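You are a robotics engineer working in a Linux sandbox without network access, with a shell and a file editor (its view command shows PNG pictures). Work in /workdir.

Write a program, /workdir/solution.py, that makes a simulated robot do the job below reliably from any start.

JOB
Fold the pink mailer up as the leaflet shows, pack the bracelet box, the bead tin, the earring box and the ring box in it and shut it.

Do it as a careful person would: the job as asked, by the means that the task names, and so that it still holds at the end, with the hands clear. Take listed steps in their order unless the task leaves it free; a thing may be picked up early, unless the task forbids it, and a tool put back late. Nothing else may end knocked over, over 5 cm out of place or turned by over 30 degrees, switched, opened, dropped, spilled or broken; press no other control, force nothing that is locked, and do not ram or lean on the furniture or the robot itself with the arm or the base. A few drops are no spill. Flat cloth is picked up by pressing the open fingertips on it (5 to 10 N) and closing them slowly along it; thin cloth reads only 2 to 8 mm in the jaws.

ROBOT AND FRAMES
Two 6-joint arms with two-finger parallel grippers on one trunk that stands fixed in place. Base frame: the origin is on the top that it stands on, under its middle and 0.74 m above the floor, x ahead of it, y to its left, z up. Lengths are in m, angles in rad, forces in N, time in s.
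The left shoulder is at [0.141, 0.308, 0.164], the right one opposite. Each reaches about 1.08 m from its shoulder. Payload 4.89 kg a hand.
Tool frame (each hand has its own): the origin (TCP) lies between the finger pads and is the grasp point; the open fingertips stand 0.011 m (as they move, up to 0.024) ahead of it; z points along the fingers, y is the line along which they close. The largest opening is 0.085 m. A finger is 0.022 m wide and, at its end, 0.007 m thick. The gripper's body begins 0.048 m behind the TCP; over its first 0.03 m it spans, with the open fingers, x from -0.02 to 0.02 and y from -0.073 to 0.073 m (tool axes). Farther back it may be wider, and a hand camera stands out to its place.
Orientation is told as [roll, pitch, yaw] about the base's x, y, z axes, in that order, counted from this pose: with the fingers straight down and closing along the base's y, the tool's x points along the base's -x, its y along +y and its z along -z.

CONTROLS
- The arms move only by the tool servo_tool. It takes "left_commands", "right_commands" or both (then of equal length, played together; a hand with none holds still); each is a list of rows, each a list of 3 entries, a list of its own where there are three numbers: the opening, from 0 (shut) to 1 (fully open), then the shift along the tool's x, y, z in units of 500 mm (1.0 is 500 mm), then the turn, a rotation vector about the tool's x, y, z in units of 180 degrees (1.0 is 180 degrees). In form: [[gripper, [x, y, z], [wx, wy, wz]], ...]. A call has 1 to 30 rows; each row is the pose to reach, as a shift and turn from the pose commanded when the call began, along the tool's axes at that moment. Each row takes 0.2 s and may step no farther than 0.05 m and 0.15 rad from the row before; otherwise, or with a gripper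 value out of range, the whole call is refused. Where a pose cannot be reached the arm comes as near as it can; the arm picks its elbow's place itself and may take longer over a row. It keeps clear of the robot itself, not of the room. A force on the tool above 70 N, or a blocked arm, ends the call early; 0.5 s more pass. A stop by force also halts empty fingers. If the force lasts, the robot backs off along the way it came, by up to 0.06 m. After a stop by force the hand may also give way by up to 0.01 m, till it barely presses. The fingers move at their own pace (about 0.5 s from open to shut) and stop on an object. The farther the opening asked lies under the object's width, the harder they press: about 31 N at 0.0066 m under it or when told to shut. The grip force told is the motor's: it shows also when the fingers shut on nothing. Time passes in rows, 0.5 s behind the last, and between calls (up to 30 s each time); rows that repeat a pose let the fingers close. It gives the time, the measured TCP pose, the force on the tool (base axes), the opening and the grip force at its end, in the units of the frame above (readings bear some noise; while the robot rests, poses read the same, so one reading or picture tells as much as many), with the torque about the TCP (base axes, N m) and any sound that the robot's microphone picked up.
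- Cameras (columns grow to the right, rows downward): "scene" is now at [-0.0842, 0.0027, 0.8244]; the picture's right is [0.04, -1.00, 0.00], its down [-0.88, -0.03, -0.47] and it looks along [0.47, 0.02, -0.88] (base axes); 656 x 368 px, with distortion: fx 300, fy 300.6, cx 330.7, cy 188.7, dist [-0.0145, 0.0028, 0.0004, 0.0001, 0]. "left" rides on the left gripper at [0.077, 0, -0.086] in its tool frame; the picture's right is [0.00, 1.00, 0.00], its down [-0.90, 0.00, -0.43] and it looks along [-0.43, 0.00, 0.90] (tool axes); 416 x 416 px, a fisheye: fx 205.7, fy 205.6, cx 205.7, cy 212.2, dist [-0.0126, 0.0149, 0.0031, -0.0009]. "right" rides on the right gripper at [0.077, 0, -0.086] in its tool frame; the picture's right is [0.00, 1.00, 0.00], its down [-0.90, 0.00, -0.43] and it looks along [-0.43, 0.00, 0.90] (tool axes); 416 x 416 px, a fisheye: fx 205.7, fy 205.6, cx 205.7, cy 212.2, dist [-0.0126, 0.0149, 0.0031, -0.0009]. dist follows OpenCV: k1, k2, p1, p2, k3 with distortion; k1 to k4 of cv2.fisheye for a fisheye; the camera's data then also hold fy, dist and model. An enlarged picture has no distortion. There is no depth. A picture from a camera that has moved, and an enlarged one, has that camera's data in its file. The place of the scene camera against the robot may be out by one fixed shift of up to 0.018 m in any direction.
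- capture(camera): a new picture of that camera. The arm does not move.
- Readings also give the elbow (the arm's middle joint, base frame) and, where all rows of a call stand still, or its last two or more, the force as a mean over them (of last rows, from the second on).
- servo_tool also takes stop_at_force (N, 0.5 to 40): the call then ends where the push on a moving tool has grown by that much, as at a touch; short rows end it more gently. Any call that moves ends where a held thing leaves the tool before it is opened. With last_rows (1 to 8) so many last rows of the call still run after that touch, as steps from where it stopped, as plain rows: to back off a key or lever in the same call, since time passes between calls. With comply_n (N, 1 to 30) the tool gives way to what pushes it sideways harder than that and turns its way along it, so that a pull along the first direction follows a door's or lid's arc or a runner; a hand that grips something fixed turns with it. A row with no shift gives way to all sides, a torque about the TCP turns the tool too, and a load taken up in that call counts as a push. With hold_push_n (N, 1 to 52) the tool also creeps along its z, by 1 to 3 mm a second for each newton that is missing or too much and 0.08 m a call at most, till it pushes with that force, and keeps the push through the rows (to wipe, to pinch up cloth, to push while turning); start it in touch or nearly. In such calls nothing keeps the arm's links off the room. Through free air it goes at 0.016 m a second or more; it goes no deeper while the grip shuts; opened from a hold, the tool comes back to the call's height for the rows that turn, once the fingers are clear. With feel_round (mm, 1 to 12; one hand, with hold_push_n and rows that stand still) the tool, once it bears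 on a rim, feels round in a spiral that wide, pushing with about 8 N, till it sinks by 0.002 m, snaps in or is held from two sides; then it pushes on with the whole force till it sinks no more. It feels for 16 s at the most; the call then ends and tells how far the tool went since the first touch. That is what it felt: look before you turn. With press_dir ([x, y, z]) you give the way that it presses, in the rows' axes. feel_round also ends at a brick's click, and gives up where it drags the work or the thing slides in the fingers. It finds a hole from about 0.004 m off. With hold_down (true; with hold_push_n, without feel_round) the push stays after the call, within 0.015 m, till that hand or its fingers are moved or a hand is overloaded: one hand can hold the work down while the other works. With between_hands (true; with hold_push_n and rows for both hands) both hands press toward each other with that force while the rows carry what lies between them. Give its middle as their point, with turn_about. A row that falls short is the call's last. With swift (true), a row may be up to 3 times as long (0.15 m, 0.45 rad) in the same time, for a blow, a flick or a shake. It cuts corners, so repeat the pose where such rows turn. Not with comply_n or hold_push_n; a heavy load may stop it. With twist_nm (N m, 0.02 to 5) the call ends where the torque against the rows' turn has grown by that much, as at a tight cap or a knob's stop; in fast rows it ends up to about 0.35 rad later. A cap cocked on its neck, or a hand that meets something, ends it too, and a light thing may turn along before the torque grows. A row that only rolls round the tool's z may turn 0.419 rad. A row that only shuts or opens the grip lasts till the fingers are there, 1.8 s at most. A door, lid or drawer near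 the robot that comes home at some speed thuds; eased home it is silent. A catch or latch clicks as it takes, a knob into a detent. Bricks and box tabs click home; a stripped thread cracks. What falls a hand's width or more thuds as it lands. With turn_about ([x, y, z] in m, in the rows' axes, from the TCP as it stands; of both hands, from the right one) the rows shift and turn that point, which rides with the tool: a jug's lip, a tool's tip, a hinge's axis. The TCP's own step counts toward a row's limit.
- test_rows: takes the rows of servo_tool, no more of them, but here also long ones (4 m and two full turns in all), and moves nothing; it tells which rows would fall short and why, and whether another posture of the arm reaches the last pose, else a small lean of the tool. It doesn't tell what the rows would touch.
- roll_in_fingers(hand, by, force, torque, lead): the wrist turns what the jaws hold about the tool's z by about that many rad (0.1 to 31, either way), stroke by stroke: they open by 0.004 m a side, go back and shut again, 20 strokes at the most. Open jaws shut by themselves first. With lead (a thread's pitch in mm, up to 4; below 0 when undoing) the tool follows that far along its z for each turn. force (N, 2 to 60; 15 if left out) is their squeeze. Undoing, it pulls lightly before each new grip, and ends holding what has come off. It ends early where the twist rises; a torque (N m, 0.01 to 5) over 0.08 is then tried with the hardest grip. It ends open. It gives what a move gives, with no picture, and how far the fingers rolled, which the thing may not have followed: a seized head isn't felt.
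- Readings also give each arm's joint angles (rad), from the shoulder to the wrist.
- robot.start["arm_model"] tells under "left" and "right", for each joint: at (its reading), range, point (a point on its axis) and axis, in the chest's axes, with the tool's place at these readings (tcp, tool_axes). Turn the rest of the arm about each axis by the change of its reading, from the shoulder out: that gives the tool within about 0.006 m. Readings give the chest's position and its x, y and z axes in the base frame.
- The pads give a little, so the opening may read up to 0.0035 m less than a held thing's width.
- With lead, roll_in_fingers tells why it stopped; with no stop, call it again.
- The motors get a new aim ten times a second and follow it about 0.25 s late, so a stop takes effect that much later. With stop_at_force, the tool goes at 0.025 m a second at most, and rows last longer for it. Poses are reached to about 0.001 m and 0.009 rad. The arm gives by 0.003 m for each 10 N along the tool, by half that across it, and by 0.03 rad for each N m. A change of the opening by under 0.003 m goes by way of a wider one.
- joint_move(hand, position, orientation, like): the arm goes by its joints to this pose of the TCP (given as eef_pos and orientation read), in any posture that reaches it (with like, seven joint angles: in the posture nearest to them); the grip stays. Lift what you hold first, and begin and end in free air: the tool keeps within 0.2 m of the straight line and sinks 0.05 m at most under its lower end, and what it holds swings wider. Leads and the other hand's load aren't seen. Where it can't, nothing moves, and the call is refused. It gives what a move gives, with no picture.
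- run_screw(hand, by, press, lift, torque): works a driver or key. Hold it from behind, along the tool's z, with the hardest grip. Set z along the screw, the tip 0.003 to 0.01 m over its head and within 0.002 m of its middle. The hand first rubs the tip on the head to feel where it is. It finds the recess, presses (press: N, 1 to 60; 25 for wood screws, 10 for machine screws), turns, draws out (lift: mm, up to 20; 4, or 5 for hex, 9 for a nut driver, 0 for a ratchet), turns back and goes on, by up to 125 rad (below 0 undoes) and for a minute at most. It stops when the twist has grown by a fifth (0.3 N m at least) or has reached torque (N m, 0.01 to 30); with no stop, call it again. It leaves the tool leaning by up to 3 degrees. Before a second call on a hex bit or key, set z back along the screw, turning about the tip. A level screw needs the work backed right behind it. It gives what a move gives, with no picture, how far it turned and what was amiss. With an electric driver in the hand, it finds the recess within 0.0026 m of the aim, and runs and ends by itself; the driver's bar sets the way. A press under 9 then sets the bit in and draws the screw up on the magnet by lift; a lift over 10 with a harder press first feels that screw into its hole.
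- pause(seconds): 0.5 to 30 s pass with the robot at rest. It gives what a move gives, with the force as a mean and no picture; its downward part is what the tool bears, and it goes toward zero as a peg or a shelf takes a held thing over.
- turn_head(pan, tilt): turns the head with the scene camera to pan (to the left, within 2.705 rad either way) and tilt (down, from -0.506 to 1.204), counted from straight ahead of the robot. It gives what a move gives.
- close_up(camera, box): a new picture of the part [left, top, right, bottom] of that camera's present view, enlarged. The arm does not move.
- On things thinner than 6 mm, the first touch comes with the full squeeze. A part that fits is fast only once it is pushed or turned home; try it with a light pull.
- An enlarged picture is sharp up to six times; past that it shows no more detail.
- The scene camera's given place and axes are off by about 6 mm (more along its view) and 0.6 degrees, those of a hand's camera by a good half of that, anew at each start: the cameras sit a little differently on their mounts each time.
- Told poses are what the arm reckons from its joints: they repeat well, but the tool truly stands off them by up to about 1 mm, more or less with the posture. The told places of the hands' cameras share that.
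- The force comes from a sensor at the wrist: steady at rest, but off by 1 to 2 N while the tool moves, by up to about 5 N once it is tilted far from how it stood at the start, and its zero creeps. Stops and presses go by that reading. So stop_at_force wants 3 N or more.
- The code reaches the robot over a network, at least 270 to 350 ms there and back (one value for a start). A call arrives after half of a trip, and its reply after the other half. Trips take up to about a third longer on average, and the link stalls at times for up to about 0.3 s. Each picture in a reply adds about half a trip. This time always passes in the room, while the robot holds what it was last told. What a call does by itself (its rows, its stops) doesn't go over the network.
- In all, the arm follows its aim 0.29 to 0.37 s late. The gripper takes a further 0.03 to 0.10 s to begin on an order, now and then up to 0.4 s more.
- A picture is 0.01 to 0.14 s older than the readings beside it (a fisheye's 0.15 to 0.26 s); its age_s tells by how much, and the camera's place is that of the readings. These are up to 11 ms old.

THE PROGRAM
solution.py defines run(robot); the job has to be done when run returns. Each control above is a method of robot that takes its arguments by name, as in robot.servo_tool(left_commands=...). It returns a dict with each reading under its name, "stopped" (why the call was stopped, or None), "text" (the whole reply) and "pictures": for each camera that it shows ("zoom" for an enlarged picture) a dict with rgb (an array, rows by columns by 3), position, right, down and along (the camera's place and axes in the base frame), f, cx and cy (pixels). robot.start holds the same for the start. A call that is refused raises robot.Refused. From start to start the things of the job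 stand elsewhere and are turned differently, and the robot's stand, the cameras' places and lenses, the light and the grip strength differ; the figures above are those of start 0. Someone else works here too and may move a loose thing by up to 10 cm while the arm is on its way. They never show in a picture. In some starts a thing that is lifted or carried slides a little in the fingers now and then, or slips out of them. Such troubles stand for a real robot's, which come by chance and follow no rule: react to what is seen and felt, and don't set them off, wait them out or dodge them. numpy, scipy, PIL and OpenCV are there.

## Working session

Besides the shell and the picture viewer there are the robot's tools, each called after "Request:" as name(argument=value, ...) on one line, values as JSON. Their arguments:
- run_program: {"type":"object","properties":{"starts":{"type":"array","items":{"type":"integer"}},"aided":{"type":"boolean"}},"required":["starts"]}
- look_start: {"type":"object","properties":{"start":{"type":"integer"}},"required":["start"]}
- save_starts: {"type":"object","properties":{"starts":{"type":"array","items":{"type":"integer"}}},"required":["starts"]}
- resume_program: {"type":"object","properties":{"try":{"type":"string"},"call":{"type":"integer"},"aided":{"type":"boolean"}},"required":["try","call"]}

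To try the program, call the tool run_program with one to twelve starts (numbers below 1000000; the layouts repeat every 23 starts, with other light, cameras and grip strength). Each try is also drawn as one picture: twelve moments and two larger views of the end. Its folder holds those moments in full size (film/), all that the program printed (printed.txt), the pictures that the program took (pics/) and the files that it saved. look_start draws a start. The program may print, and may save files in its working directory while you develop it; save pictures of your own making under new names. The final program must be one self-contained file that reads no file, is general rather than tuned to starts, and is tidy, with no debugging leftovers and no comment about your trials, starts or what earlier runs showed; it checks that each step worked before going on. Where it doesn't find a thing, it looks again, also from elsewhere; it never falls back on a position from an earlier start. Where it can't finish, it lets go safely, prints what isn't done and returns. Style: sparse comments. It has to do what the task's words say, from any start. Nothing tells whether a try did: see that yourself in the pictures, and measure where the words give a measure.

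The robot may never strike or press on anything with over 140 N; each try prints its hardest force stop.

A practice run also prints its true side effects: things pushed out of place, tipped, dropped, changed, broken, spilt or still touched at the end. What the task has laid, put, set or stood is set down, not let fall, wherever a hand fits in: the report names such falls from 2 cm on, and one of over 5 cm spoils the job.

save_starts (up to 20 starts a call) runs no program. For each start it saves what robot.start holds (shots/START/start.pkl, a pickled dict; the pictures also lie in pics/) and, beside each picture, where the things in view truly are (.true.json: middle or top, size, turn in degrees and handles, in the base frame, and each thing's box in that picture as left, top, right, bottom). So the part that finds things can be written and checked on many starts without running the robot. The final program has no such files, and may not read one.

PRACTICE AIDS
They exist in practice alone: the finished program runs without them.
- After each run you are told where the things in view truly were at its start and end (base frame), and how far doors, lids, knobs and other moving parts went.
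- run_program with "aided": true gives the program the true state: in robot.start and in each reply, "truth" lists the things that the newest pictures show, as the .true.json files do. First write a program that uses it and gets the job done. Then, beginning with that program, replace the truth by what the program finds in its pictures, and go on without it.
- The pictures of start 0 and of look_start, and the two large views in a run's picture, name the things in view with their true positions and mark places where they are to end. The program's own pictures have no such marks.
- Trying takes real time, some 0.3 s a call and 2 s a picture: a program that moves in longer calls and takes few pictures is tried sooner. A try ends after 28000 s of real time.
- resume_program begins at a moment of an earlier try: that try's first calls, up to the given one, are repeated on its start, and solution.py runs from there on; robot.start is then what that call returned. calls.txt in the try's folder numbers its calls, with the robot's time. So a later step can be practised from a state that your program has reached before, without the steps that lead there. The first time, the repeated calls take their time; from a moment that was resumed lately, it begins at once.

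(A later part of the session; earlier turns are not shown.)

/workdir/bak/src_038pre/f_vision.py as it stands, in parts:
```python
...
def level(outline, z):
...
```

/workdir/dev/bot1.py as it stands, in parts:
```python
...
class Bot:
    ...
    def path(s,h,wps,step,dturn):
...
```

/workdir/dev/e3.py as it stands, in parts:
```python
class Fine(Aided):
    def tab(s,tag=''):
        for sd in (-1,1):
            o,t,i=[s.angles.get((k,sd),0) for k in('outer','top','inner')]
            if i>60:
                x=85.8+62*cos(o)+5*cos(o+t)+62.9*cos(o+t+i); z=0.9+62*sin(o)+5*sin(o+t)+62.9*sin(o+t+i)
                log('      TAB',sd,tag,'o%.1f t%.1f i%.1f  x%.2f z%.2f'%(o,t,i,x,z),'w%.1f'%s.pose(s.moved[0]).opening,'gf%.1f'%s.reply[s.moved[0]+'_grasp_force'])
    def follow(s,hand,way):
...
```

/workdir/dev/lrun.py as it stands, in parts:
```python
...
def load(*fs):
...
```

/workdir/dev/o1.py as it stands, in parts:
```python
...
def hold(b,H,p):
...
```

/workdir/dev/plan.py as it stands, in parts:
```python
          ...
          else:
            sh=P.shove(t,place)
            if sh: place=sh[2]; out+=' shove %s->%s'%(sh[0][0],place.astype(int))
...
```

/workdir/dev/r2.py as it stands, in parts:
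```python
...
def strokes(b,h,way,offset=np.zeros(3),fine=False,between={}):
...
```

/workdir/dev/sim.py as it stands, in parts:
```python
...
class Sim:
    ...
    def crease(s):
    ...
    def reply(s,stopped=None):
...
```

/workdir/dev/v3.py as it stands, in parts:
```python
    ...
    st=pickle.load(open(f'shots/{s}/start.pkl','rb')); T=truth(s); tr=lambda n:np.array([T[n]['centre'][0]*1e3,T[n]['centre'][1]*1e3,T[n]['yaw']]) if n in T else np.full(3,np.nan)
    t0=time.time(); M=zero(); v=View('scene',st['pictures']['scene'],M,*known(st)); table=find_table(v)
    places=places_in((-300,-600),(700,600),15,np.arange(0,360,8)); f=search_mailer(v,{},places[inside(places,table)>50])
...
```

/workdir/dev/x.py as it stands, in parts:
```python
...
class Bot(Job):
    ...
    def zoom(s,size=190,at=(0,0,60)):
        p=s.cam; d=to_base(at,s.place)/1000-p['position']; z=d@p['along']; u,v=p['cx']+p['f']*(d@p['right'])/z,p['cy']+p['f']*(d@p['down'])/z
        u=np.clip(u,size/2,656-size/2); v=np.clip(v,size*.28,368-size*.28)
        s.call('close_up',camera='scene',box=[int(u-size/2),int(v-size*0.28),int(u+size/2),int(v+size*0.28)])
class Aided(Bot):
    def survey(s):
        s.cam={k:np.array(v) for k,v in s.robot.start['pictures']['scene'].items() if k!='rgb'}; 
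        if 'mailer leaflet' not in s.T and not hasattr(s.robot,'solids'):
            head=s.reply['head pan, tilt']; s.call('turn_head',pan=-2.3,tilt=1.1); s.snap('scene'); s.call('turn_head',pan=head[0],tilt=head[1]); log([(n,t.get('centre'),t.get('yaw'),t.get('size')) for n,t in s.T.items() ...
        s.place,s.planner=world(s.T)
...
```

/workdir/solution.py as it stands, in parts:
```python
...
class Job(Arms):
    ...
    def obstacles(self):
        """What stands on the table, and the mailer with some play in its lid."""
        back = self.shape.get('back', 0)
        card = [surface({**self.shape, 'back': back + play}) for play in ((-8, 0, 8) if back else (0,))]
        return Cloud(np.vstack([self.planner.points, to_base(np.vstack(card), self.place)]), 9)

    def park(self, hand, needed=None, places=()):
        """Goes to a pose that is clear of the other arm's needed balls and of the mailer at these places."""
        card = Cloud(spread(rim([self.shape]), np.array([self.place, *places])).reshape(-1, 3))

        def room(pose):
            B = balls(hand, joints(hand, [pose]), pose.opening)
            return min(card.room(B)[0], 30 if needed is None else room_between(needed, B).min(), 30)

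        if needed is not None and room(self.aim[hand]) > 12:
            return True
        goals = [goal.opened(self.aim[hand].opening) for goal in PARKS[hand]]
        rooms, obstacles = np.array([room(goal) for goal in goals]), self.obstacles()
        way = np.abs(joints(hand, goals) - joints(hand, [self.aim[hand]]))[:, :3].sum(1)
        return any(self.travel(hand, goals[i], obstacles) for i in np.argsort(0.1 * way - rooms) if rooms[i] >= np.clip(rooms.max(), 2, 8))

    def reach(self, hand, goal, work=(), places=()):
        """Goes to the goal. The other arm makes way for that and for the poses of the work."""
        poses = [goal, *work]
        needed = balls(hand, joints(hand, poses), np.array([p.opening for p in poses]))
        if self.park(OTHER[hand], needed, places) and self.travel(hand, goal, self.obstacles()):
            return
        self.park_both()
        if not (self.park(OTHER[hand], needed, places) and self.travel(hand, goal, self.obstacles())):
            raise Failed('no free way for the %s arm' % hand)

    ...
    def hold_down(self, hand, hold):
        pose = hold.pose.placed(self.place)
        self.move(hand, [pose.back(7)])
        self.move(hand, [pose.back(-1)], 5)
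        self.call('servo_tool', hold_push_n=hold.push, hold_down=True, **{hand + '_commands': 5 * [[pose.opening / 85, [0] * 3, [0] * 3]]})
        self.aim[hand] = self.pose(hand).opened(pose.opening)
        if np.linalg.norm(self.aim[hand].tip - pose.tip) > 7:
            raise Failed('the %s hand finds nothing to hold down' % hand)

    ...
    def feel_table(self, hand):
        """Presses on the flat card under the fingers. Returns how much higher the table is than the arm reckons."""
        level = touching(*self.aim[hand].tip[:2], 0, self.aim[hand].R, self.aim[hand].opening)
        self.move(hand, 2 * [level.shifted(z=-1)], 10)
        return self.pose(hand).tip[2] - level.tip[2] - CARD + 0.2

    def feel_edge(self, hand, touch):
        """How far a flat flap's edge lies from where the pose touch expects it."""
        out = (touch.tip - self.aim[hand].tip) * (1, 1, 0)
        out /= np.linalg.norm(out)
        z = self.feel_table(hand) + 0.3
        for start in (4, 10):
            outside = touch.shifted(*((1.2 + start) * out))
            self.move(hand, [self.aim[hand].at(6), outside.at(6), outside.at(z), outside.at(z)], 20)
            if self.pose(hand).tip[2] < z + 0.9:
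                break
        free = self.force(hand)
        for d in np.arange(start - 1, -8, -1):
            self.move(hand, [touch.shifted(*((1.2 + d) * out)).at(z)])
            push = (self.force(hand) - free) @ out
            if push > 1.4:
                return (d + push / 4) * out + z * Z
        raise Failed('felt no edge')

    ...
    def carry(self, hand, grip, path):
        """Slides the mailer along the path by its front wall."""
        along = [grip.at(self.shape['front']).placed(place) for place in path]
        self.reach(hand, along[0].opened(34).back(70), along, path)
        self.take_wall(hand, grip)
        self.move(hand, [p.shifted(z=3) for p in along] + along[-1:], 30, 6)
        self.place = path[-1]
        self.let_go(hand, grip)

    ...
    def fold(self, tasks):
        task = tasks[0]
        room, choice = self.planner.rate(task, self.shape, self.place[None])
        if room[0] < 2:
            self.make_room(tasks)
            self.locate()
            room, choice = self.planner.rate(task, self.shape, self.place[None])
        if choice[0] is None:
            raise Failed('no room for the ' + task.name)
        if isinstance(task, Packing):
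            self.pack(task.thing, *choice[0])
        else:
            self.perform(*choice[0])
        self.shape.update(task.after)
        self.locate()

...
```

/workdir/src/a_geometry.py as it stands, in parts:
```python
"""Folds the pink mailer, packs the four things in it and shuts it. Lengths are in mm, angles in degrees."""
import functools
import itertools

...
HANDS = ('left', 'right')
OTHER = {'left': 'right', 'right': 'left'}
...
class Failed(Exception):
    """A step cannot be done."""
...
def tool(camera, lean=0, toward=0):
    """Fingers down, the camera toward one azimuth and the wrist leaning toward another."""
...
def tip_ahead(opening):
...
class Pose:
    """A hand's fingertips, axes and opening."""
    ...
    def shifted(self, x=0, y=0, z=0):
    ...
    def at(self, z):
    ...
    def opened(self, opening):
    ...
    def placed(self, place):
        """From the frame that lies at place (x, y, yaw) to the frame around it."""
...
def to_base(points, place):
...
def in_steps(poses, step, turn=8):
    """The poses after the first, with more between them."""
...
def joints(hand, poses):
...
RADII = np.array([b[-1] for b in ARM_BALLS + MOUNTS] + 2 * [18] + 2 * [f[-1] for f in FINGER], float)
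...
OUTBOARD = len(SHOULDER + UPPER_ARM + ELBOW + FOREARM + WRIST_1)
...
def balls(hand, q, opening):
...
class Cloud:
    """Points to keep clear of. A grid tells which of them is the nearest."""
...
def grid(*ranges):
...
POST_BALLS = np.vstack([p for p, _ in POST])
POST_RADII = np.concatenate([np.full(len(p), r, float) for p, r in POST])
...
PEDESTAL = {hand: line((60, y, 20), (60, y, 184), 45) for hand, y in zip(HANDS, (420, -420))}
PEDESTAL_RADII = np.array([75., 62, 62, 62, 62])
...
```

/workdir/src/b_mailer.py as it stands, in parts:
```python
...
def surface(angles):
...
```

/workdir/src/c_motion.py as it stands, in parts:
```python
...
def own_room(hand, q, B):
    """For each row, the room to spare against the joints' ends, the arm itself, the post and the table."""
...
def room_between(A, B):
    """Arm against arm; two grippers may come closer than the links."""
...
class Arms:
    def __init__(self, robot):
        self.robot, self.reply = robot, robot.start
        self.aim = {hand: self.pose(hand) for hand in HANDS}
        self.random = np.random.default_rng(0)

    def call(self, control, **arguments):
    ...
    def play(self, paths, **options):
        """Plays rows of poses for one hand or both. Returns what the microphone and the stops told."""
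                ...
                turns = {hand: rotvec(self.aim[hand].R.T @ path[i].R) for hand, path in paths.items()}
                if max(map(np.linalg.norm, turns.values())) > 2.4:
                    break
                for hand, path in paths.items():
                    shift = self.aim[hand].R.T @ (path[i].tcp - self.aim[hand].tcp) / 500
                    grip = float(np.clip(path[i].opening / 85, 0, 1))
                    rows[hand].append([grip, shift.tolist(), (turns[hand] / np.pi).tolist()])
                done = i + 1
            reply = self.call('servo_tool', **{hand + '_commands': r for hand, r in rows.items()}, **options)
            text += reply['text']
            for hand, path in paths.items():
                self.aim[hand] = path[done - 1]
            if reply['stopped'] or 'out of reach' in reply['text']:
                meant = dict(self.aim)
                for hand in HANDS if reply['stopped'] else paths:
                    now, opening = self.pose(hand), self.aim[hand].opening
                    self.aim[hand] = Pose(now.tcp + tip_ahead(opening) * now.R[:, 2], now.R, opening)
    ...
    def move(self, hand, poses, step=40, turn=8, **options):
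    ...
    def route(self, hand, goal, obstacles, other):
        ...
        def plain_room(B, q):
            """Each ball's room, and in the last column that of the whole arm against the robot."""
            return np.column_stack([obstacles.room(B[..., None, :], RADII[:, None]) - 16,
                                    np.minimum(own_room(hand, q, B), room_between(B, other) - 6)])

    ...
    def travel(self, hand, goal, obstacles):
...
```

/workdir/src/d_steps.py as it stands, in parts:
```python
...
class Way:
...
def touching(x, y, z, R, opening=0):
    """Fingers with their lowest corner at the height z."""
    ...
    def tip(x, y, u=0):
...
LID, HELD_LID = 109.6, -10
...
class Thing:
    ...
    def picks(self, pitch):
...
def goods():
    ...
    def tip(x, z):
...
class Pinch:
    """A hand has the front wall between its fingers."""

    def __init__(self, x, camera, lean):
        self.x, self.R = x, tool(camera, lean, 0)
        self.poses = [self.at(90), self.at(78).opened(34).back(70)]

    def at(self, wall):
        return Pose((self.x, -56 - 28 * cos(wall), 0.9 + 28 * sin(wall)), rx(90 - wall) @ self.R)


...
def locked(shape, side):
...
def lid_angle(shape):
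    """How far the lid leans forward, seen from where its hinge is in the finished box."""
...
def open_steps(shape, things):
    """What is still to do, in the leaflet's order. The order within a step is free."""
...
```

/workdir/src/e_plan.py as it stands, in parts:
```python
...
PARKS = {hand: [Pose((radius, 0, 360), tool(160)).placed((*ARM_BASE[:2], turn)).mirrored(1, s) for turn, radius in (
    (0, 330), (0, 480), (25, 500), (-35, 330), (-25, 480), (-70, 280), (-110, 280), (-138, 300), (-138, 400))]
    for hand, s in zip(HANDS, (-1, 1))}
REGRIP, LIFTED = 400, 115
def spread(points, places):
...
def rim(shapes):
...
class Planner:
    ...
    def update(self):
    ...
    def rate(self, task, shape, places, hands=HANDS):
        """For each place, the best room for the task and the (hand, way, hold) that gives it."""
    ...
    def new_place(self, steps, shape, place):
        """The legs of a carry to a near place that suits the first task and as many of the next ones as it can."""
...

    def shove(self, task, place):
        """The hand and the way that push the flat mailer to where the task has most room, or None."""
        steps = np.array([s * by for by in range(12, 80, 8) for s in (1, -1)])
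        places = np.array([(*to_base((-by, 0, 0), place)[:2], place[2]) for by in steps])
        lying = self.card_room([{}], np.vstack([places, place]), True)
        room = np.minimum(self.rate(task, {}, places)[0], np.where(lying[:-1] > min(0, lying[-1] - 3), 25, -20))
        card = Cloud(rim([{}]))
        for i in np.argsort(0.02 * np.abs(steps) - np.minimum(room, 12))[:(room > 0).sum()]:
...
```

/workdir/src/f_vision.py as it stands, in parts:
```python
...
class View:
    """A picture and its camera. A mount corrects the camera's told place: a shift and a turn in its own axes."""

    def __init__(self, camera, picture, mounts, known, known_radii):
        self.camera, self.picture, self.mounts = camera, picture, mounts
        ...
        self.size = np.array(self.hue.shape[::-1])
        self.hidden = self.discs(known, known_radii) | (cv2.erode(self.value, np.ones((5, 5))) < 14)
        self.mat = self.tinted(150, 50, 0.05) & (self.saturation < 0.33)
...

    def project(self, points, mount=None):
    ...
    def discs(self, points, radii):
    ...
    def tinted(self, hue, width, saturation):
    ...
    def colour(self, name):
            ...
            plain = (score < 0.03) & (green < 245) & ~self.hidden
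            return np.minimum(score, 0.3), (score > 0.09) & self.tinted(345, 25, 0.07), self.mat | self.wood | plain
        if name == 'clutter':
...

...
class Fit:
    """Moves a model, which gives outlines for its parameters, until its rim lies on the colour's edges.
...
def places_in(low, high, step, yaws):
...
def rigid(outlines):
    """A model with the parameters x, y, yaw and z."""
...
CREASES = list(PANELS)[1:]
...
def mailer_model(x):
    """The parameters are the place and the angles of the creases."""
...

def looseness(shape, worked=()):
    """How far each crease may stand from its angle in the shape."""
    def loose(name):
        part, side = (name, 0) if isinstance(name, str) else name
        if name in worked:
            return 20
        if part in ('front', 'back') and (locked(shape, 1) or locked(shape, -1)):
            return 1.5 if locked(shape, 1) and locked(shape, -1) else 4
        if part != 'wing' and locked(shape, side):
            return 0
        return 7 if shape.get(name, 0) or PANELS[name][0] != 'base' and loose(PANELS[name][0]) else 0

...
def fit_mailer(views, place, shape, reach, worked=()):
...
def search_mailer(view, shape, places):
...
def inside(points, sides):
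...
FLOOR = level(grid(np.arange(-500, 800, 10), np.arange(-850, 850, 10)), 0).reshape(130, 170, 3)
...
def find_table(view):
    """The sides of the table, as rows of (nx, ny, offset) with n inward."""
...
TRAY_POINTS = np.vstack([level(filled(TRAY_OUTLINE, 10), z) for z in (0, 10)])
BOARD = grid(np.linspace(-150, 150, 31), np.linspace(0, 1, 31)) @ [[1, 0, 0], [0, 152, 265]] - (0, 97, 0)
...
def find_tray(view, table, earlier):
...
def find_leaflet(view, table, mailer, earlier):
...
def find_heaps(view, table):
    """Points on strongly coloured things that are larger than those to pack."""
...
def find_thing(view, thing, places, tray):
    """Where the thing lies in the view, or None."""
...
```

View /workdir/m1.png

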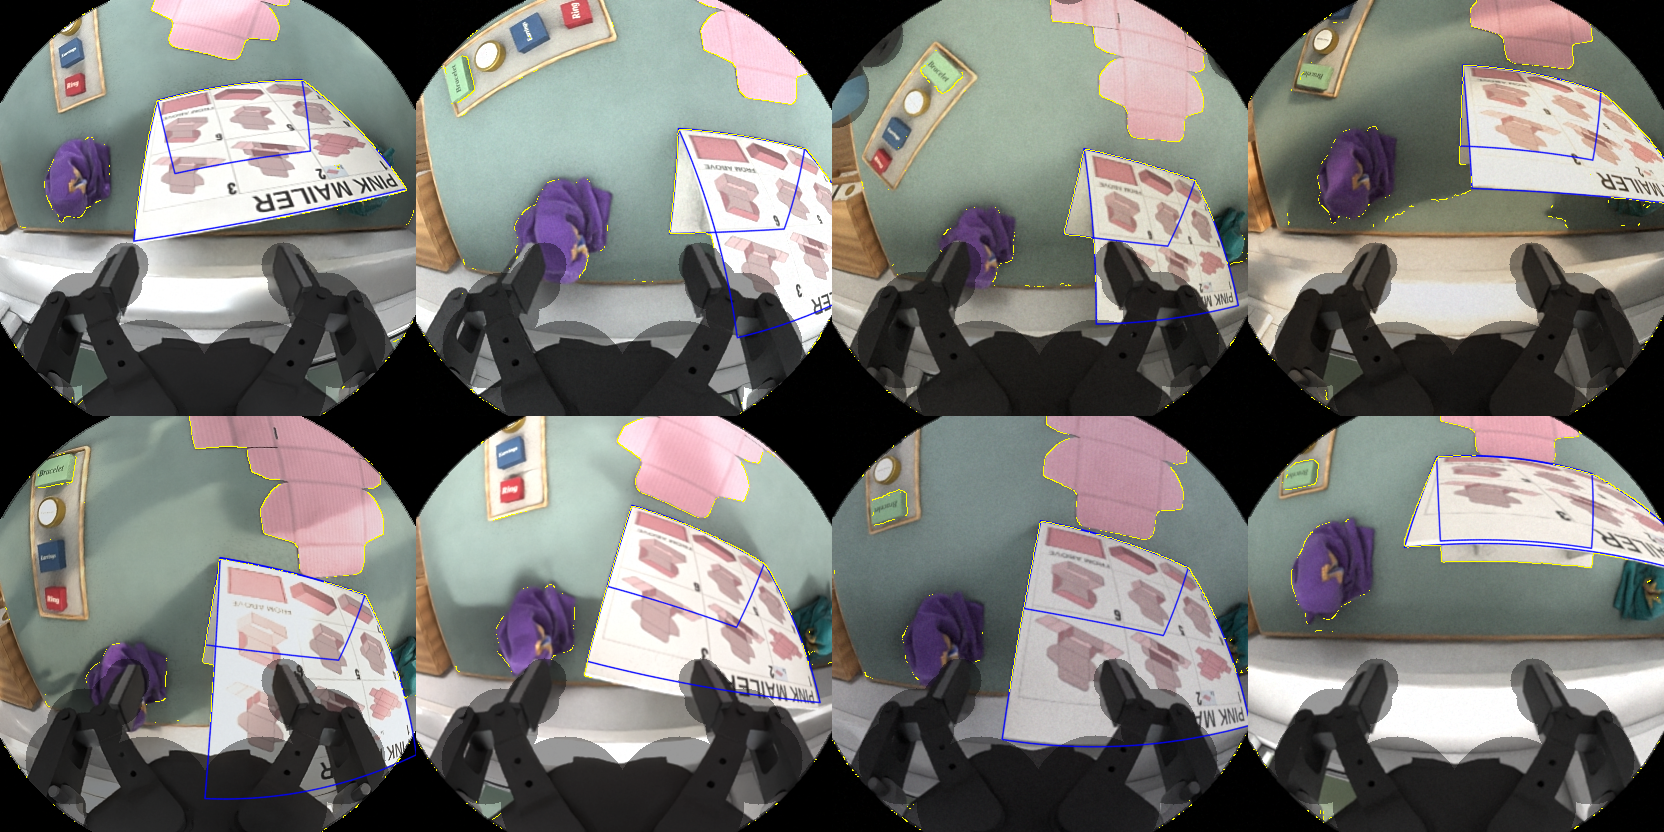

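```bash
cd /workdir; df -h . | tail -1; du -sh runs; cat > src/g_eyes.py <<'EOF'


# Getting about among the things on the table, and looking at them.

CAMERA, SIGHT = np.array([77, 0, -86]), np.array([-0.17, 0, 0.985])
MOUNT_DOUBT = {'scene': [14, 14, 14, 0.8, 0.8, 0.8], 'left': [4, 4, 4, 0.5, 0.5, 0.5], 'right': [4, 4, 4, 0.5, 0.5, 0.5]}


class Rover(Arms):
    def __init__(self, robot):
        super().__init__(robot)
        self.shape, self.place, self.planner, self.things = {}, None, None, goods()

    def obstacles(self):
        """What stands on the table, and the mailer with some play in its lid."""
        if self.planner is None:
            return Cloud(level(grid(np.arange(330, 760, 20), np.arange(-820, 820, 20)), 280))
        back = self.shape.get('back', 0)
        card = [surface({**self.shape, 'back': back + play}) for play in ((-8, 0, 8) if back else (0,))]
        return Cloud(np.vstack([self.planner.points, to_base(np.vstack(card), self.place)]), 9)

    def park(self, hand, needed, places=()):
        """Goes to a pose that is clear of the other arm's needed balls and of the mailer at these places."""
        card = Cloud(spread(rim([self.shape]), np.array([self.place, *places])).reshape(-1, 3))

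        def room(pose):
            B = balls(hand, joints(hand, [pose]), pose.opening)
            return min(card.room(B)[0], room_between(needed, B).min(), 30)

        if room(self.aim[hand]) > 12:
            return True
        goals = [goal.opened(self.aim[hand].opening) for goal in PARKS[hand]]
        rooms, obstacles = np.array([room(goal) for goal in goals]), self.obstacles()
        way = np.abs(joints(hand, goals) - joints(hand, [self.aim[hand]]))[:, :3].sum(1)
        return any(self.travel(hand, goals[i], obstacles) for i in np.argsort(0.1 * way - rooms) if rooms[i] >= np.clip(rooms.max(), 2, 8))

    def park_both(self, at=0):
        for hand in 2 * HANDS:
            home = PARKS[hand][at]
            if np.linalg.norm(self.aim[hand].tip - home.tip) > 5:
                self.travel(hand, home.opened(self.aim[hand].opening), self.obstacles())

    def reach(self, hand, goal, work=(), places=()):
        """Goes to the goal. The other arm makes way for that and for the poses of the work."""
        poses = [goal, *work]
        needed = balls(hand, joints(hand, poses), np.array([p.opening for p in poses]))
        if self.park(OTHER[hand], needed, places) and self.travel(hand, goal, self.obstacles()):
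            return
        self.park_both()
        if not (self.park(OTHER[hand], needed, places) and self.travel(hand, goal, self.obstacles())):
            raise Failed('no free way for the %s arm' % hand)


class Eyes(Rover):
    def __init__(self, robot):
        super().__init__(robot)
        self.mounts = {camera: np.zeros(6) for camera in MOUNT_DOUBT}
        self.scene, self.views, self.table, self.tray, self.leaflet = None, [], None, None, None

    def view(self, camera, around=None):
        """A new picture. Around points, it is an enlarged one of the scene camera."""
        if around is None:
            picture = self.call('capture', camera=camera)['pictures'][camera]
        else:
            pixels = self.scene.project(around)
            low = np.clip(pixels.min(0) - 14, 0, self.scene.size - 60)
            high = np.clip(pixels.max(0) + 14, low + 60, self.scene.size)
            picture = self.call('close_up', camera=camera, box=[int(v) for v in (*low, *high)])['pictures']['zoom']
        clutter = np.zeros((0, 3)) if self.planner is None else self.planner.points
        known = np.vstack([self.balls(hand)[0] for hand in HANDS] + [POST_BALLS[:29], *PEDESTAL.values()])
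        radii = np.concatenate([RADII, RADII, POST_RADII[:29], PEDESTAL_RADII, PEDESTAL_RADII])
        return View(camera, picture, self.mounts, known, radii, clutter)

    def card(self, *shapes):
        return to_base(rim(shapes or [self.shape]), self.place)

    def sees(self, hand):
        """Whether the mailer is near enough in front of this hand's camera."""
        pose = self.aim[hand]
        to_card = (self.card() - pose.tcp) @ pose.R - CAMERA
        away = np.linalg.norm(to_card, axis=1)
        return np.mean((to_card @ SIGHT > 0.7 * away) & (away < 480)) > 0.15

    def look_from(self, hand, target, distance):
        """Moves the hand's camera to a view of the target that is unlike its present one."""
        opening, now = self.aim[hand].opening, self.aim[hand]
        leans = [(0, 0)] + [(lean, toward) for lean in (18, 36) for toward in range(0, 360, 60)]
        axes = [tool(camera, *lean) for camera in range(0, 360, 30) for lean in leans]
        poses = [Pose(target - R @ (distance * SIGHT + CAMERA - tip_ahead(opening) * Z), R, opening) for R in axes]
        q = joints(hand, poses)
        B = balls(hand, q, opening)
        room = np.minimum(own_room(hand, q, B), self.obstacles().room(B[:, OUTBOARD:], RADII[OUTBOARD:]) - 45)
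        cost = np.abs((q - joints(hand, [now])) * (1, 1, 1, 0.5, 0.5, 0.3)).sum(1) + [400 * (1 + R[2, 2]) for R in axes]
        if np.linalg.norm(now.tip - target) < distance:
            cost += [500 * (R[:, 0] @ now.R[:, 0] > 0.1) for R in axes]
        for i in np.argsort(np.where(room > 10, cost, np.inf))[:min(3, np.sum(room > 10))]:
            if self.park(OTHER[hand], B[i:i + 1]) and self.travel(hand, poses[i], self.obstacles()):
                return [self.view(hand)]
        return []

    def map_table(self):
        """Finds in the scene picture what stands on the table."""
        self.table = find_table(self.scene)
        mailer = mailer_model([*self.place, *[self.shape.get(name, 0) for name in CREASES]])
        self.tray = find_tray(self.scene, self.table, self.tray)
        self.leaflet = find_leaflet(self.scene, self.table, mailer, self.leaflet)
        if self.tray is None or self.leaflet is None:
            raise Failed('cannot find the tray and the leaflet')
        clutter = [to_base(TRAY_POINTS, self.tray), to_base(BOARD, self.leaflet), find_heaps(self.scene, self.table)]
        self.planner = Planner(np.vstack(clutter), self.table, self.things)

    def survey(self, shapes):
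        """Clears the scene camera's view and searches the whole table."""
        self.park_both(5)
        self.scene = self.view('scene')
        yaws = np.arange(0, 360, 8) if self.place is None else self.place[2] + np.arange(-64, 65, 8)
        places = places_in(FLOOR[0, 0], FLOOR[-1, -1], 15, yaws)
        places = places[inside(places, find_table(self.scene)) > 20]
        fit = max((search_mailer(self.scene, shape, places) for shape in shapes), key=lambda fit: fit.merit)
        if fit.met.sum() < 300:
            raise Failed('cannot find the mailer')
        self.place, self.shape = fit.place, fit.shape
        self.map_table()
        self.views = [self.view('scene', self.card(*shapes))]

    def calibrate(self):
        """Finds how the cameras sit on their mounts, from several views of the flat blank."""
        middle = to_base((0, 45, 0), self.place)
        for hand in HANDS:
            self.views += self.look_from(hand, middle, 310) + self.look_from(hand, middle, 310)
        self.views.append(self.view('scene', self.card()))
        cameras, blank = list(MOUNT_DOUBT), rigid(mailer_model(np.zeros(3 + len(CREASES))))
        fit = Fit(self.views, 'mailer', blank, [*self.place, 0.5] + 18 * [0], [30, 30, 5, 0] + sum(MOUNT_DOUBT.values(), []), 25,
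                  lambda x, view: x[4:].reshape(3, 6)[cameras.index(view.camera)])
        if not fit.agrees:
            raise Failed('the views of the blank disagree')
        self.mounts.update(zip(cameras, fit.x[4:].reshape(3, 6)))
        self.place = fit.x[:3]
        self.map_table()

    def more_views(self, shapes):
        yield
        self.survey(shapes) if not self.fit.agrees else self.clear_view(shapes)
        yield
        for hand in HANDS:
            self.views += self.look_from(hand, to_base((0, 30, 50), self.place), 290)
            yield

    def clear_view(self, shapes):
        self.park_both(5)
        self.views.append(self.view('scene', self.card(*shapes)))

    def locate(self, task=None):
        """Finds the mailer's place and folds anew, and with that whether the task has worked."""
        shapes, worked = [self.shape], {}
        if task is not None:
            worked = {name: angle for name, angle in task.after.items() if not locked(self.shape, side_of(name))}
            shapes = [{**self.shape, **{name: u * angle + (1 - u) * self.shape.get(name, 0) for name, angle in worked.items()}}
                      for u in (1, 0.5, 0)]
        self.views = [self.view('scene', self.card(*shapes))] + [self.view(hand) for hand in HANDS if self.sees(hand)]
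        for _ in self.more_views(shapes):
            fits = [fit_mailer(self.views, self.place, shape, 14, worked) for shape in shapes]
            self.fit = fit = max(fits, key=lambda fit: fit.merit + 10 * (fit is fits[0]))
            if fit.agrees:
                self.place, self.shape = fit.place, fit.shape
                if fit.doubt[:3] @ (1, 1, 2) < 3.5:
                    return
        if not fit.agrees:
            raise Failed('cannot make out the mailer')

    def confirm(self, hands):
        """Looks again from where the hands are. False if the mailer is not as it was."""
        self.views = self.views[-4:] + [self.view(hand) for hand in hands if self.sees(hand)]
        fit = fit_mailer(self.views, self.place, self.shape, 5)
        if fit.agrees:
            self.place, self.shape = fit.place, fit.shape
        return fit.agrees

    def spot(self, thing, view, near=None):
        """Searches the view for the thing: near a place, or on the whole table."""
        places = grid(np.arange(-500, 800, 5), np.arange(-850, 850, 5))
        places = places[(inside(places, self.table) > 0) & (near is None or np.hypot(*(places - near[:2]).T) < 160)]
        thing.at = find_thing(view, thing, places, self.tray)
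        self.planner.update()
        return thing.at is not None

    def find_things(self):
        def views():
            yield self.view('scene', to_base(TRAY_POINTS * 1.15, self.tray))
            for hand, y in itertools.product(sorted(HANDS, reverse=self.tray[1] < 0), (0, 110, -110)):
                yield from self.look_from(hand, to_base((0, y, 0), self.tray), 280)

        missing = [thing for thing in self.things if thing.at is None and not thing.packed]
        for view in views() if missing else ():
            missing = [thing for thing in missing if not self.spot(thing, view)]
            if not missing:
                return
        if missing:
            raise Failed('cannot find the ' + missing[0].name)
EOF
python3 - <<'EOF'
s=open('/workdir/src/f_vision.py').read()
def rep(a,b,n=1):
    global s
    assert s.count(a)>=1,a
    s=s.replace(a,b)
rep("def __init__(self, camera, picture, mounts, known, known_radii):","def __init__(self, camera, picture, mounts, robot, radii, clutter):")
rep("self.hidden = self.discs(known, known_radii) | (cv2.erode(self.value, np.ones((5, 5))) < 14)",
    "self.hidden = self.discs(robot, radii) | (cv2.erode(self.value, np.ones((5, 5))) < 14)\n        self.cluttered = self.discs(clutter, np.full(len(clutter), 11))")
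rep("return np.minimum(score, 0.3), (score > 0.09) & self.tinted(345, 25, 0.07), self.mat | self.wood | plain",
    "return np.minimum(score, 0.3), (score > 0.09) & self.tinted(345, 25, 0.07), self.mat | (self.wood | plain) & ~self.cluttered")
rep('''        part, side = (name, 0) if isinstance(name, str) else name
        if name in worked:
            return 20
        if part in ('front', 'back') and (locked(shape, 1) or locked(shape, -1)):
            return 1.5 if locked(shape, 1) and locked(shape, -1) else 4
        if part != 'wing' and locked(shape, side):
            return 0
''','''        if locked(shape, side_of(name)):
            return 0
        if name in ('front', 'back') and (locked(shape, 1) or locked(shape, -1)):
            return 1.5 if locked(shape, 1) and locked(shape, -1) else 4
        if name in worked:
            return 20
''')
rep("def looseness(",'''def side_of(name):
    """The side whose lock holds this crease, or 0."""
    return 0 if isinstance(name, str) or name[0] == 'wing' else name[1]


def looseness(''')
open('/workdir/src/f_vision.py','w').write(s)
EOF
cat > src/h_job.py <<'EOF'


# The job.

CARD = 1.7
SETTING_TIME = 9
TRIES = 5


class Moved(Failed):
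    """Something is no longer where it was seen."""


class Job(Eyes):
    def hold_down(self, hand, hold):
        pose = hold.pose.placed(self.place)
        self.move(hand, [pose.back(7)])
        self.move(hand, [pose.back(-1)], 5)
        self.call('servo_tool', hold_push_n=hold.push, hold_down=True, **{hand + '_commands': 5 * [[pose.opening / 85, [0] * 3, [0] * 3]]})
        self.aim[hand] = self.pose(hand).opened(pose.opening)
        if np.linalg.norm(self.aim[hand].tip - pose.tip) > 7:
            raise Failed('the %s hand finds nothing to hold down' % hand)

    def brace(self, hand, hold):
        wall = min(self.shape['back'], 88)
        self.move(hand, [hold.at(wall, 4).placed(self.place)], 25)
        poses = [hold.at(wall + u * (92 - wall), -1 - 3 * u * u) for u in np.linspace(0, 1, 5)]
        self.move(hand, [p.placed(self.place) for p in poses], 3)

    def grip(self, hand, pose, what, width, step):
        self.move(hand, 3 * [pose], step)
        if not -2.5 < self.pose(hand).opening - width < 3.3:
            raise Failed('the %s hand missed the %s' % (hand, what))

    def take_wall(self, hand, grip):
        pose = grip.at(self.shape['front']).placed(self.place)
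        self.move(hand, [pose.opened(34)], 25)
        self.grip(hand, pose, 'front wall', CARD + 1.3, 10)

    def take_lid(self, hand, hold):
        lid = lid_angle(self.shape)
        self.move(hand, [hold.at(lid).opened(64).back(6).placed(self.place)], 25)
        self.grip(hand, hold.at(lid).placed(self.place), 'lid', CARD + 1.3, 10)
        self.move(hand, [hold.at(a).placed(self.place) for a in np.linspace(lid, HELD_LID, 6)], 10)

    def let_go(self, hand, hold):
        if isinstance(hold, (Press, Rest)):
            pose = hold.pose.placed(self.place)
            self.move(hand, [pose.back(5), hold.poses[1].placed(self.place)])
        elif isinstance(hold, Brace):
            self.move(hand, [self.aim[hand].back(8), self.aim[hand].back(60)])
        elif isinstance(hold, Clamp):
            self.move(hand, 2 * [self.aim[hand].opened(64)], 25)
            self.move(hand, [self.aim[hand].back(85)], 25)
        else:
            self.move(hand, 2 * [self.aim[hand].opened(30)], 30)
            self.move(hand, [self.aim[hand].back(70)], 30)

    def feel_table(self, hand):
        """Presses on the flat card under the fingers. Returns how much higher the table is than the arm reckons."""
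        touch = touching(*self.aim[hand].tip[:2], 0, self.aim[hand].R, self.aim[hand].opening)
        self.move(hand, 2 * [touch.shifted(z=-1)], 10)
        return self.pose(hand).tip[2] - touch.tip[2] - CARD + 0.2

    def feel_edge(self, hand, touch):
        """How far a flat flap's edge lies from where the pose touch expects it."""
        out = (touch.tip - self.aim[hand].tip) * (1, 1, 0)
        out /= np.linalg.norm(out)
        z = self.feel_table(hand) + 0.3
        for start in (4, 10):
            outside = touch.shifted(*((1.2 + start) * out))
            self.move(hand, [self.aim[hand].at(6), outside.at(6), outside.at(z), outside.at(z)], 20)
            if self.pose(hand).tip[2] < z + 0.9:
                break
        free = self.force(hand)
        for d in np.arange(start - 1, -8, -1):
            self.move(hand, [touch.shifted(*((1.2 + d) * out)).at(z)])
            push = (self.force(hand) - free) @ out
            if push > 1.4:
                return (d + push / 4) * out + z * Z
        raise Failed('felt no edge')

    def follow(self, hand, strokes, repeats=2):
        """Plays the strokes. Returns whether a click was heard."""
        offset, clicked = np.zeros(3), False
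        for i, stroke in enumerate(strokes):
            if stroke.kind == 'edge':
                offset = self.feel_edge(hand, stroke.poses[0])
            elif stroke.kind == 'table':
                offset = (self.feel_table(hand) + 0.1) * Z
                self.move(hand, [self.aim[hand].shifted(z=7), stroke.poses[0].shifted(z=6)], 20)
            clicked |= 'click' in self.move(hand, [p.shifted(*offset) for p in stroke.poses], stroke.step)
            if stroke.kind == 'set':
                self.call('pause', seconds=SETTING_TIME)
            elif stroke.kind == 'locked' and not clicked and repeats:
                self.move(hand, [self.aim[hand].at(45)], 15)
                return self.follow(hand, strokes[i - 3:], repeats - 1)
        return clicked

    def perform(self, task, hand, way, hold):
        helper = OTHER[hand]
        held, above = (p.placed(self.place) for p in hold.poses)
        first = way.poses[0].placed(self.place)
        self.reach(helper, above, [held])
        if not self.travel(hand, first, self.obstacles()):
            self.reach(hand, first)
            self.reach(helper, above)
        if not self.confirm(HANDS):
            raise Moved('the mailer has moved')
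        self.busy = HANDS
        if isinstance(hold, (Press, Rest)):
            self.hold_down(helper, hold)
        elif isinstance(hold, Brace):
            self.brace(helper, hold)
        elif isinstance(hold, Clamp):
            self.take_lid(helper, hold)
        else:
            self.take_wall(helper, hold)
        if self.follow(hand, way.placed(self.place).strokes) and task.crease[0] == 'inner':
            self.shape.update(task.after)
        self.let_go(helper, hold)

    def carry(self, hand, grip, path):
        """Slides the mailer along the path by its front wall."""
        along = [grip.at(self.shape['front']).placed(place) for place in path]
        self.reach(hand, along[0].opened(34).back(70), along, path)
        if not self.confirm([hand]):
            raise Moved('the mailer has moved')
        self.busy = [hand]
        self.take_wall(hand, grip)
        self.move(hand, [p.shifted(z=3) for p in [self.aim[hand]] + along[1:]] + along[-1:], 30, 6)
        self.place = path[-1]
        self.let_go(hand, grip)

    def shove(self, hand, way, goal):
        self.reach(hand, way.poses[0].placed(self.place), way.placed(self.place).poses)
        if not self.confirm([hand]):
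            raise Moved('the mailer has moved')
        self.busy = [hand]
        self.follow(hand, way.placed(self.place).strokes)
        self.place = goal

    def set_down(self, hand, thing, pose, spare):
        """Lowers the held thing till it bears and lets it go. False if that is too far above the pose."""
        self.move(hand, [pose.at(LIFTED), pose.at(85)], 25)
        for force in (4, 10):
            self.move(hand, [pose.shifted(z=-3)], 5, stop_at_force=force)
            if self.aim[hand].tip[2] < pose.tip[2] + spare:
                self.move(hand, 3 * [self.aim[hand].opened(thing.size[0] + 8)], 20)
                self.load = None
                self.move(hand, [self.aim[hand].back(16), self.aim[hand].back(30).at(LIFTED)], 25)
                return True
        self.move(hand, [pose.at(LIFTED)], 25)
        return False

    def pack(self, thing, hand, pick, pitch):
        put, seen = thing.put(pitch), thing.at
        self.reach(hand, pick.at(LIFTED), [pick, put.placed(self.place), put.placed(self.place).at(LIFTED)])
        if not self.spot(thing, self.view(hand), seen) or np.abs(thing.at - seen)[:2].max() > 15:
            raise Moved('the %s has moved' % thing.name)
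        pick = max(thing.picks(pitch), key=lambda p: np.sum(p.R * pick.R))
        self.busy = [hand]
        self.move(hand, [pick.at(70), pick.shifted(z=thing.size[2])])
        self.move(hand, [pick], 10, stop_at_force=8)
        thing.at = None
        self.planner.update()
        if self.aim[hand].tip[2] > pick.tip[2] + 4:
            raise Failed('the fingers do not get round the ' + thing.name)
        pick = pick.opened(put.opening)
        self.grip(hand, pick, thing.name, thing.size[0] - 1.5, 20)
        self.load = hand, thing, pick
        self.move(hand, [pick.at(LIFTED)], 25)
        self.busy = []
        self.reach(hand, put.placed(self.place).at(LIFTED))
        if self.pose(hand).opening < thing.size[0] - 5:
            self.load = None
            raise Failed('the %s slipped from the fingers' % thing.name)
        if not self.confirm([hand]):
            raise Moved('the mailer has moved')
        thing.packed = self.set_down(hand, thing, put.placed(self.place), 58 - thing.spot[2] - thing.size[2])
        if not thing.packed:
            raise Failed('the %s does not go in' % thing.name)

    def back_off(self):
        """Frees the hands from whatever they were at. A held thing goes back where it came from."""
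        if self.load:
            hand, thing, pick = self.load
            self.reach(hand, pick.at(LIFTED))
            self.set_down(hand, thing, pick, 60)
        for hand in self.busy:
            self.aim[hand] = self.pose(hand)
            if self.reply[hand + '_grasp_force'] > 5 and self.aim[hand].opening > 0.5:
                self.move(hand, 2 * [self.aim[hand].opened(min(self.aim[hand].opening + 20, 85))], 20)
            self.move(hand, [self.aim[hand].back(np.clip(100 - self.aim[hand].tip[2], 20, 80))], 15)
        self.busy = []

    def make_room(self, steps):
        if self.shape.get('front', 0) > 45:
            for leg in self.planner.new_place(steps, self.shape, self.place):
                self.carry(*leg)
                self.busy = []
                self.locate()
        elif shove := self.planner.shove(steps[0][0], self.shape, self.place):
            self.shove(*shove)
            self.busy = []
            self.locate()

    def choose(self, step):
        """The first task of the step that has room where the mailer lies, else the one with most: (room, task, choice)."""
        options = []
        for task in step:
            room, choice = self.planner.rate(task, self.shape, self.place[None])
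            options.append((room[0], task, choice[0]))
            if room[0] >= 2:
                break
        return max(options, key=lambda option: option[0])

    def advance(self, steps):
        """Has one go at the next task."""
        self.find_things()
        room, task, choice = self.choose(steps[0])
        for enough in (2, -3):
            if room < enough:
                self.make_room(steps)
                steps = open_steps(self.shape, self.things)
                room, task, choice = self.choose(steps[0])
        if room < -10:
            raise Failed('no room for the ' + task.name)
        if isinstance(task, Packing):
            self.pack(task.thing, *choice)
        else:
            self.task = task
            self.perform(task, *choice)
        self.busy = []

    def begin(self):
        self.call('turn_head', pan=0, tilt=1.2)
        self.play({hand: in_steps([self.aim[hand], self.aim[hand].at(380)], 40) for hand in HANDS})
        for tries in range(TRIES, 0, -1):
            try:
                self.survey([{}])
                return self.calibrate()
            except Failed as trouble:
                if tries == 1:
                    raise
                print('Looking again:', trouble)

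    def work(self):
        self.load, self.busy = None, []
        self.begin()
        tries = collections.Counter()
        while steps := open_steps(self.shape, self.things):
            name, self.task = ', '.join(task.name for task in steps[0]), None
            tries[name] += 1
            if tries[name] > TRIES:
                raise Failed('the %s would not go' % name)
            try:
                self.advance(steps)
            except Moved as trouble:
                print('Looking again:', trouble)
                self.back_off()
                self.survey([self.shape])
                self.task = None
            except (Failed, self.robot.Refused) as trouble:
                print('Trying again:', trouble)
                self.back_off()
            self.locate(self.task)


def run(robot):
    job = Job(robot)
    try:
        job.work()
        print('The mailer is folded, packed and shut.')
    except (Failed, robot.Refused) as trouble:
        print('Stopped: %s. Not done: %s.' % (trouble, ', '.join(t.name for step in open_steps(job.shape, job.things) for t in step)))
    with contextlib.suppress(Failed, robot.Refused):
        job.back_off()
        job.park_both()
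EOF
python3 - <<'EOF'
def rep(a,b,n=1):
    global s
    assert s.count(a)>=1,a
    s=s.replace(a,b)
s=open('/workdir/src/a_geometry.py').read()
rep("import functools\n","import collections\nimport contextlib\nimport functools\n")
open('/workdir/src/a_geometry.py','w').write(s)
s=open('/workdir/src/e_plan.py').read()
rep("def shove(self, task, place):","def shove(self, task, shape, place):")
rep("self.rate(task, {}, places)","self.rate(task, shape, places)")
open('/workdir/src/e_plan.py','w').write(s)
s=open('/workdir/dev/plan.py').read()
rep("P.shove(t,place)","P.shove(t,shape,place)")
open('/workdir/dev/plan.py','w').write(s)
s=open('/workdir/src/c_motion.py').read()
rep("obstacles.room(B[..., None, :], RADII[:, None]) - 16,","obstacles.room(B[..., None, :], RADII[:, None]) - (30 if self.load and self.load[0] == hand else 16),")
rep("        self.random = np.random.default_rng(0)\n","        self.load, self.random = None, np.random.default_rng(0)\n")
open('/workdir/src/c_motion.py','w').write(s)
s=open('/workdir/src/h_job.py').read()
rep("        self.load, self.busy = None, []\n","")
rep("class Job(Eyes):\n","class Job(Eyes):\n    def __init__(self, robot):\n        super().__init__(robot)\n        self.task, self.busy = None, []\n\n")
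open('/workdir/src/h_job.py','w').write(s)
EOF
cat dev/lrun.py; grep -n "take_wall\|take_lid" runs/03[2-7]*/log.txt | cut -c1-140 | head -20
```

```text
/dev/vda        252G  1.8G   80G   3% /
327M	runs
import sys,time,glob; sys.path.insert(0,'/workdir/dev')
def source(*fs): return ''.join(open(f).read() for f in sorted(glob.glob('/workdir/src/*.py'))+['/workdir/dev/'+f for f in ('x.py','world.py')+fs])
def load(*fs):
    g={}; exec(compile(source(*fs),'prog','exec'),g); return g
def film(s,tags,eye=(0.4,-0.35,0.35),**k):
    ims=[]
    def hook(t):
        if tags is None or any(t.startswith(x) for x in tags): ims.append(s.view(eye,t,**k))
    return ims,hook
if __name__=='__main__':
    from sim import Sim; from cam import montage
    eye=eval(sys.argv[4]) if len(sys.argv)>4 else (0.15,-0.5,0.3)
    g=load(*sys.argv[1].split(',')); s=Sim(int(sys.argv[2]),mu_pad=0.6,free=True); ims,hook=film(s,sys.argv[3].split(','),eye,at=(0.03,0.0,0.08),w=320,h=260,f=480)
    try: g['run'](s,hook)
    finally:
        if ims: montage(ims[-24:],4,'/workdir/m1.png')
runs/032_start12/log.txt:23:154 take_wall t482/94 [0 0 1 0]  | l[-46.6 -56.5  28.5] F[ 0.7  0.3 -0.6] w34
runs/032_start12/log.txt:24:155 take_wall t485/100 [1 1 1 0] fw=90 | l[-46.  -56.4  28.2] F[ 1.4  0.3 -0.5] w2
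runs/032_start12/log.txt:43:171 take_lid t520/197 [0 0 1 0] low=51 | l[-54.7 105.2 154.7] F[1.2 1.2 0. ] w64
runs/032_start12/log.txt:44:172 take_lid t523/203 [1 -1 1 0]  | l[-53.6 102.4 150.7] F[0.6 2.3 1.9] w2
runs/032_start12/log.txt:45:173 take_lid t525/209 [2 -1 1 0] l=-13 | l[-52.8  72.9 161.4] F[1.6 2.3 2.3] w2
runs/032_start12/log.txt:62:187 take_lid t549/263 [0 0 1 0]  | r[ 53.5  94.2 160.5] F[ 0.1 -0.6 -0.3] w64
runs/032_start12/log.txt:63:188 take_lid t552/267 [-1 0 1 0]  | r[ 51.8  92.6 156.3] F[0.9 0.2 2.3] w2
runs/032_start12/log.txt:64:189 take_lid t554/272 [-1 0 1 0] l=-12 | r[ 51.9  73.7 162.1] F[0.  0.  3.5] w2
runs/033_start12/log.txt:30:154 take_wall t481/85 [0 0 1 0]  | l[-46.  -56.3  28.5] F[ 0.7  0.  -1.1] w34
runs/033_start12/log.txt:31:155 take_wall t484/90 [1 -0 1 0] fw=90 | l[-45.7 -56.2  28.1] F[ 0.7  0.3 -0.9] w2
runs/034_start12/log.txt:22:152 take_wall t477/87 [0 0 1 0]  | l[-46.3 -56.6  28.4] F[ 1.1  0.  -1. ] w34
runs/034_start12/log.txt:23:153 take_wall t480/91 [0 0 1 0] fw=90 | l[-45.8 -56.5  28.3] F[ 1.   1.  -0.1] w2
runs/034_start12/log.txt:41:167 take_lid t511/169 [0 0 1 0]  | l[-55.5 104.1 155.1] F[ 1.1  1.2 -0.2] w64
runs/034_start12/log.txt:42:168 take_lid t513/172 [0 0 1 0]  | l[-53.3 102.6 151.8] F[1.2 3.3 3.9] w2
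runs/034_start12/log.txt:43:169 take_lid t515/178 [1 -1 1 0] l=-13 | l[-52.6  73.7 162. ] F[0.1 1.1 4.5] w2
runs/034_start12/log.txt:60:183 take_lid t540/216 [0 0 1 0]  | r[ 53.7  94.5 160.3] F[-0.  -0.7 -0.3] w64
runs/034_start12/log.txt:61:184 take_lid t543/220 [0 0 1 0]  | r[ 52.   92.9 156.4] F[0.3 0.3 2. ] w2
runs/034_start12/log.txt:62:185 take_lid t545/224 [0 0 1 0] l=-12 | r[ 52.   73.7 162.1] F[-1.1  0.7  5.7] w2
```

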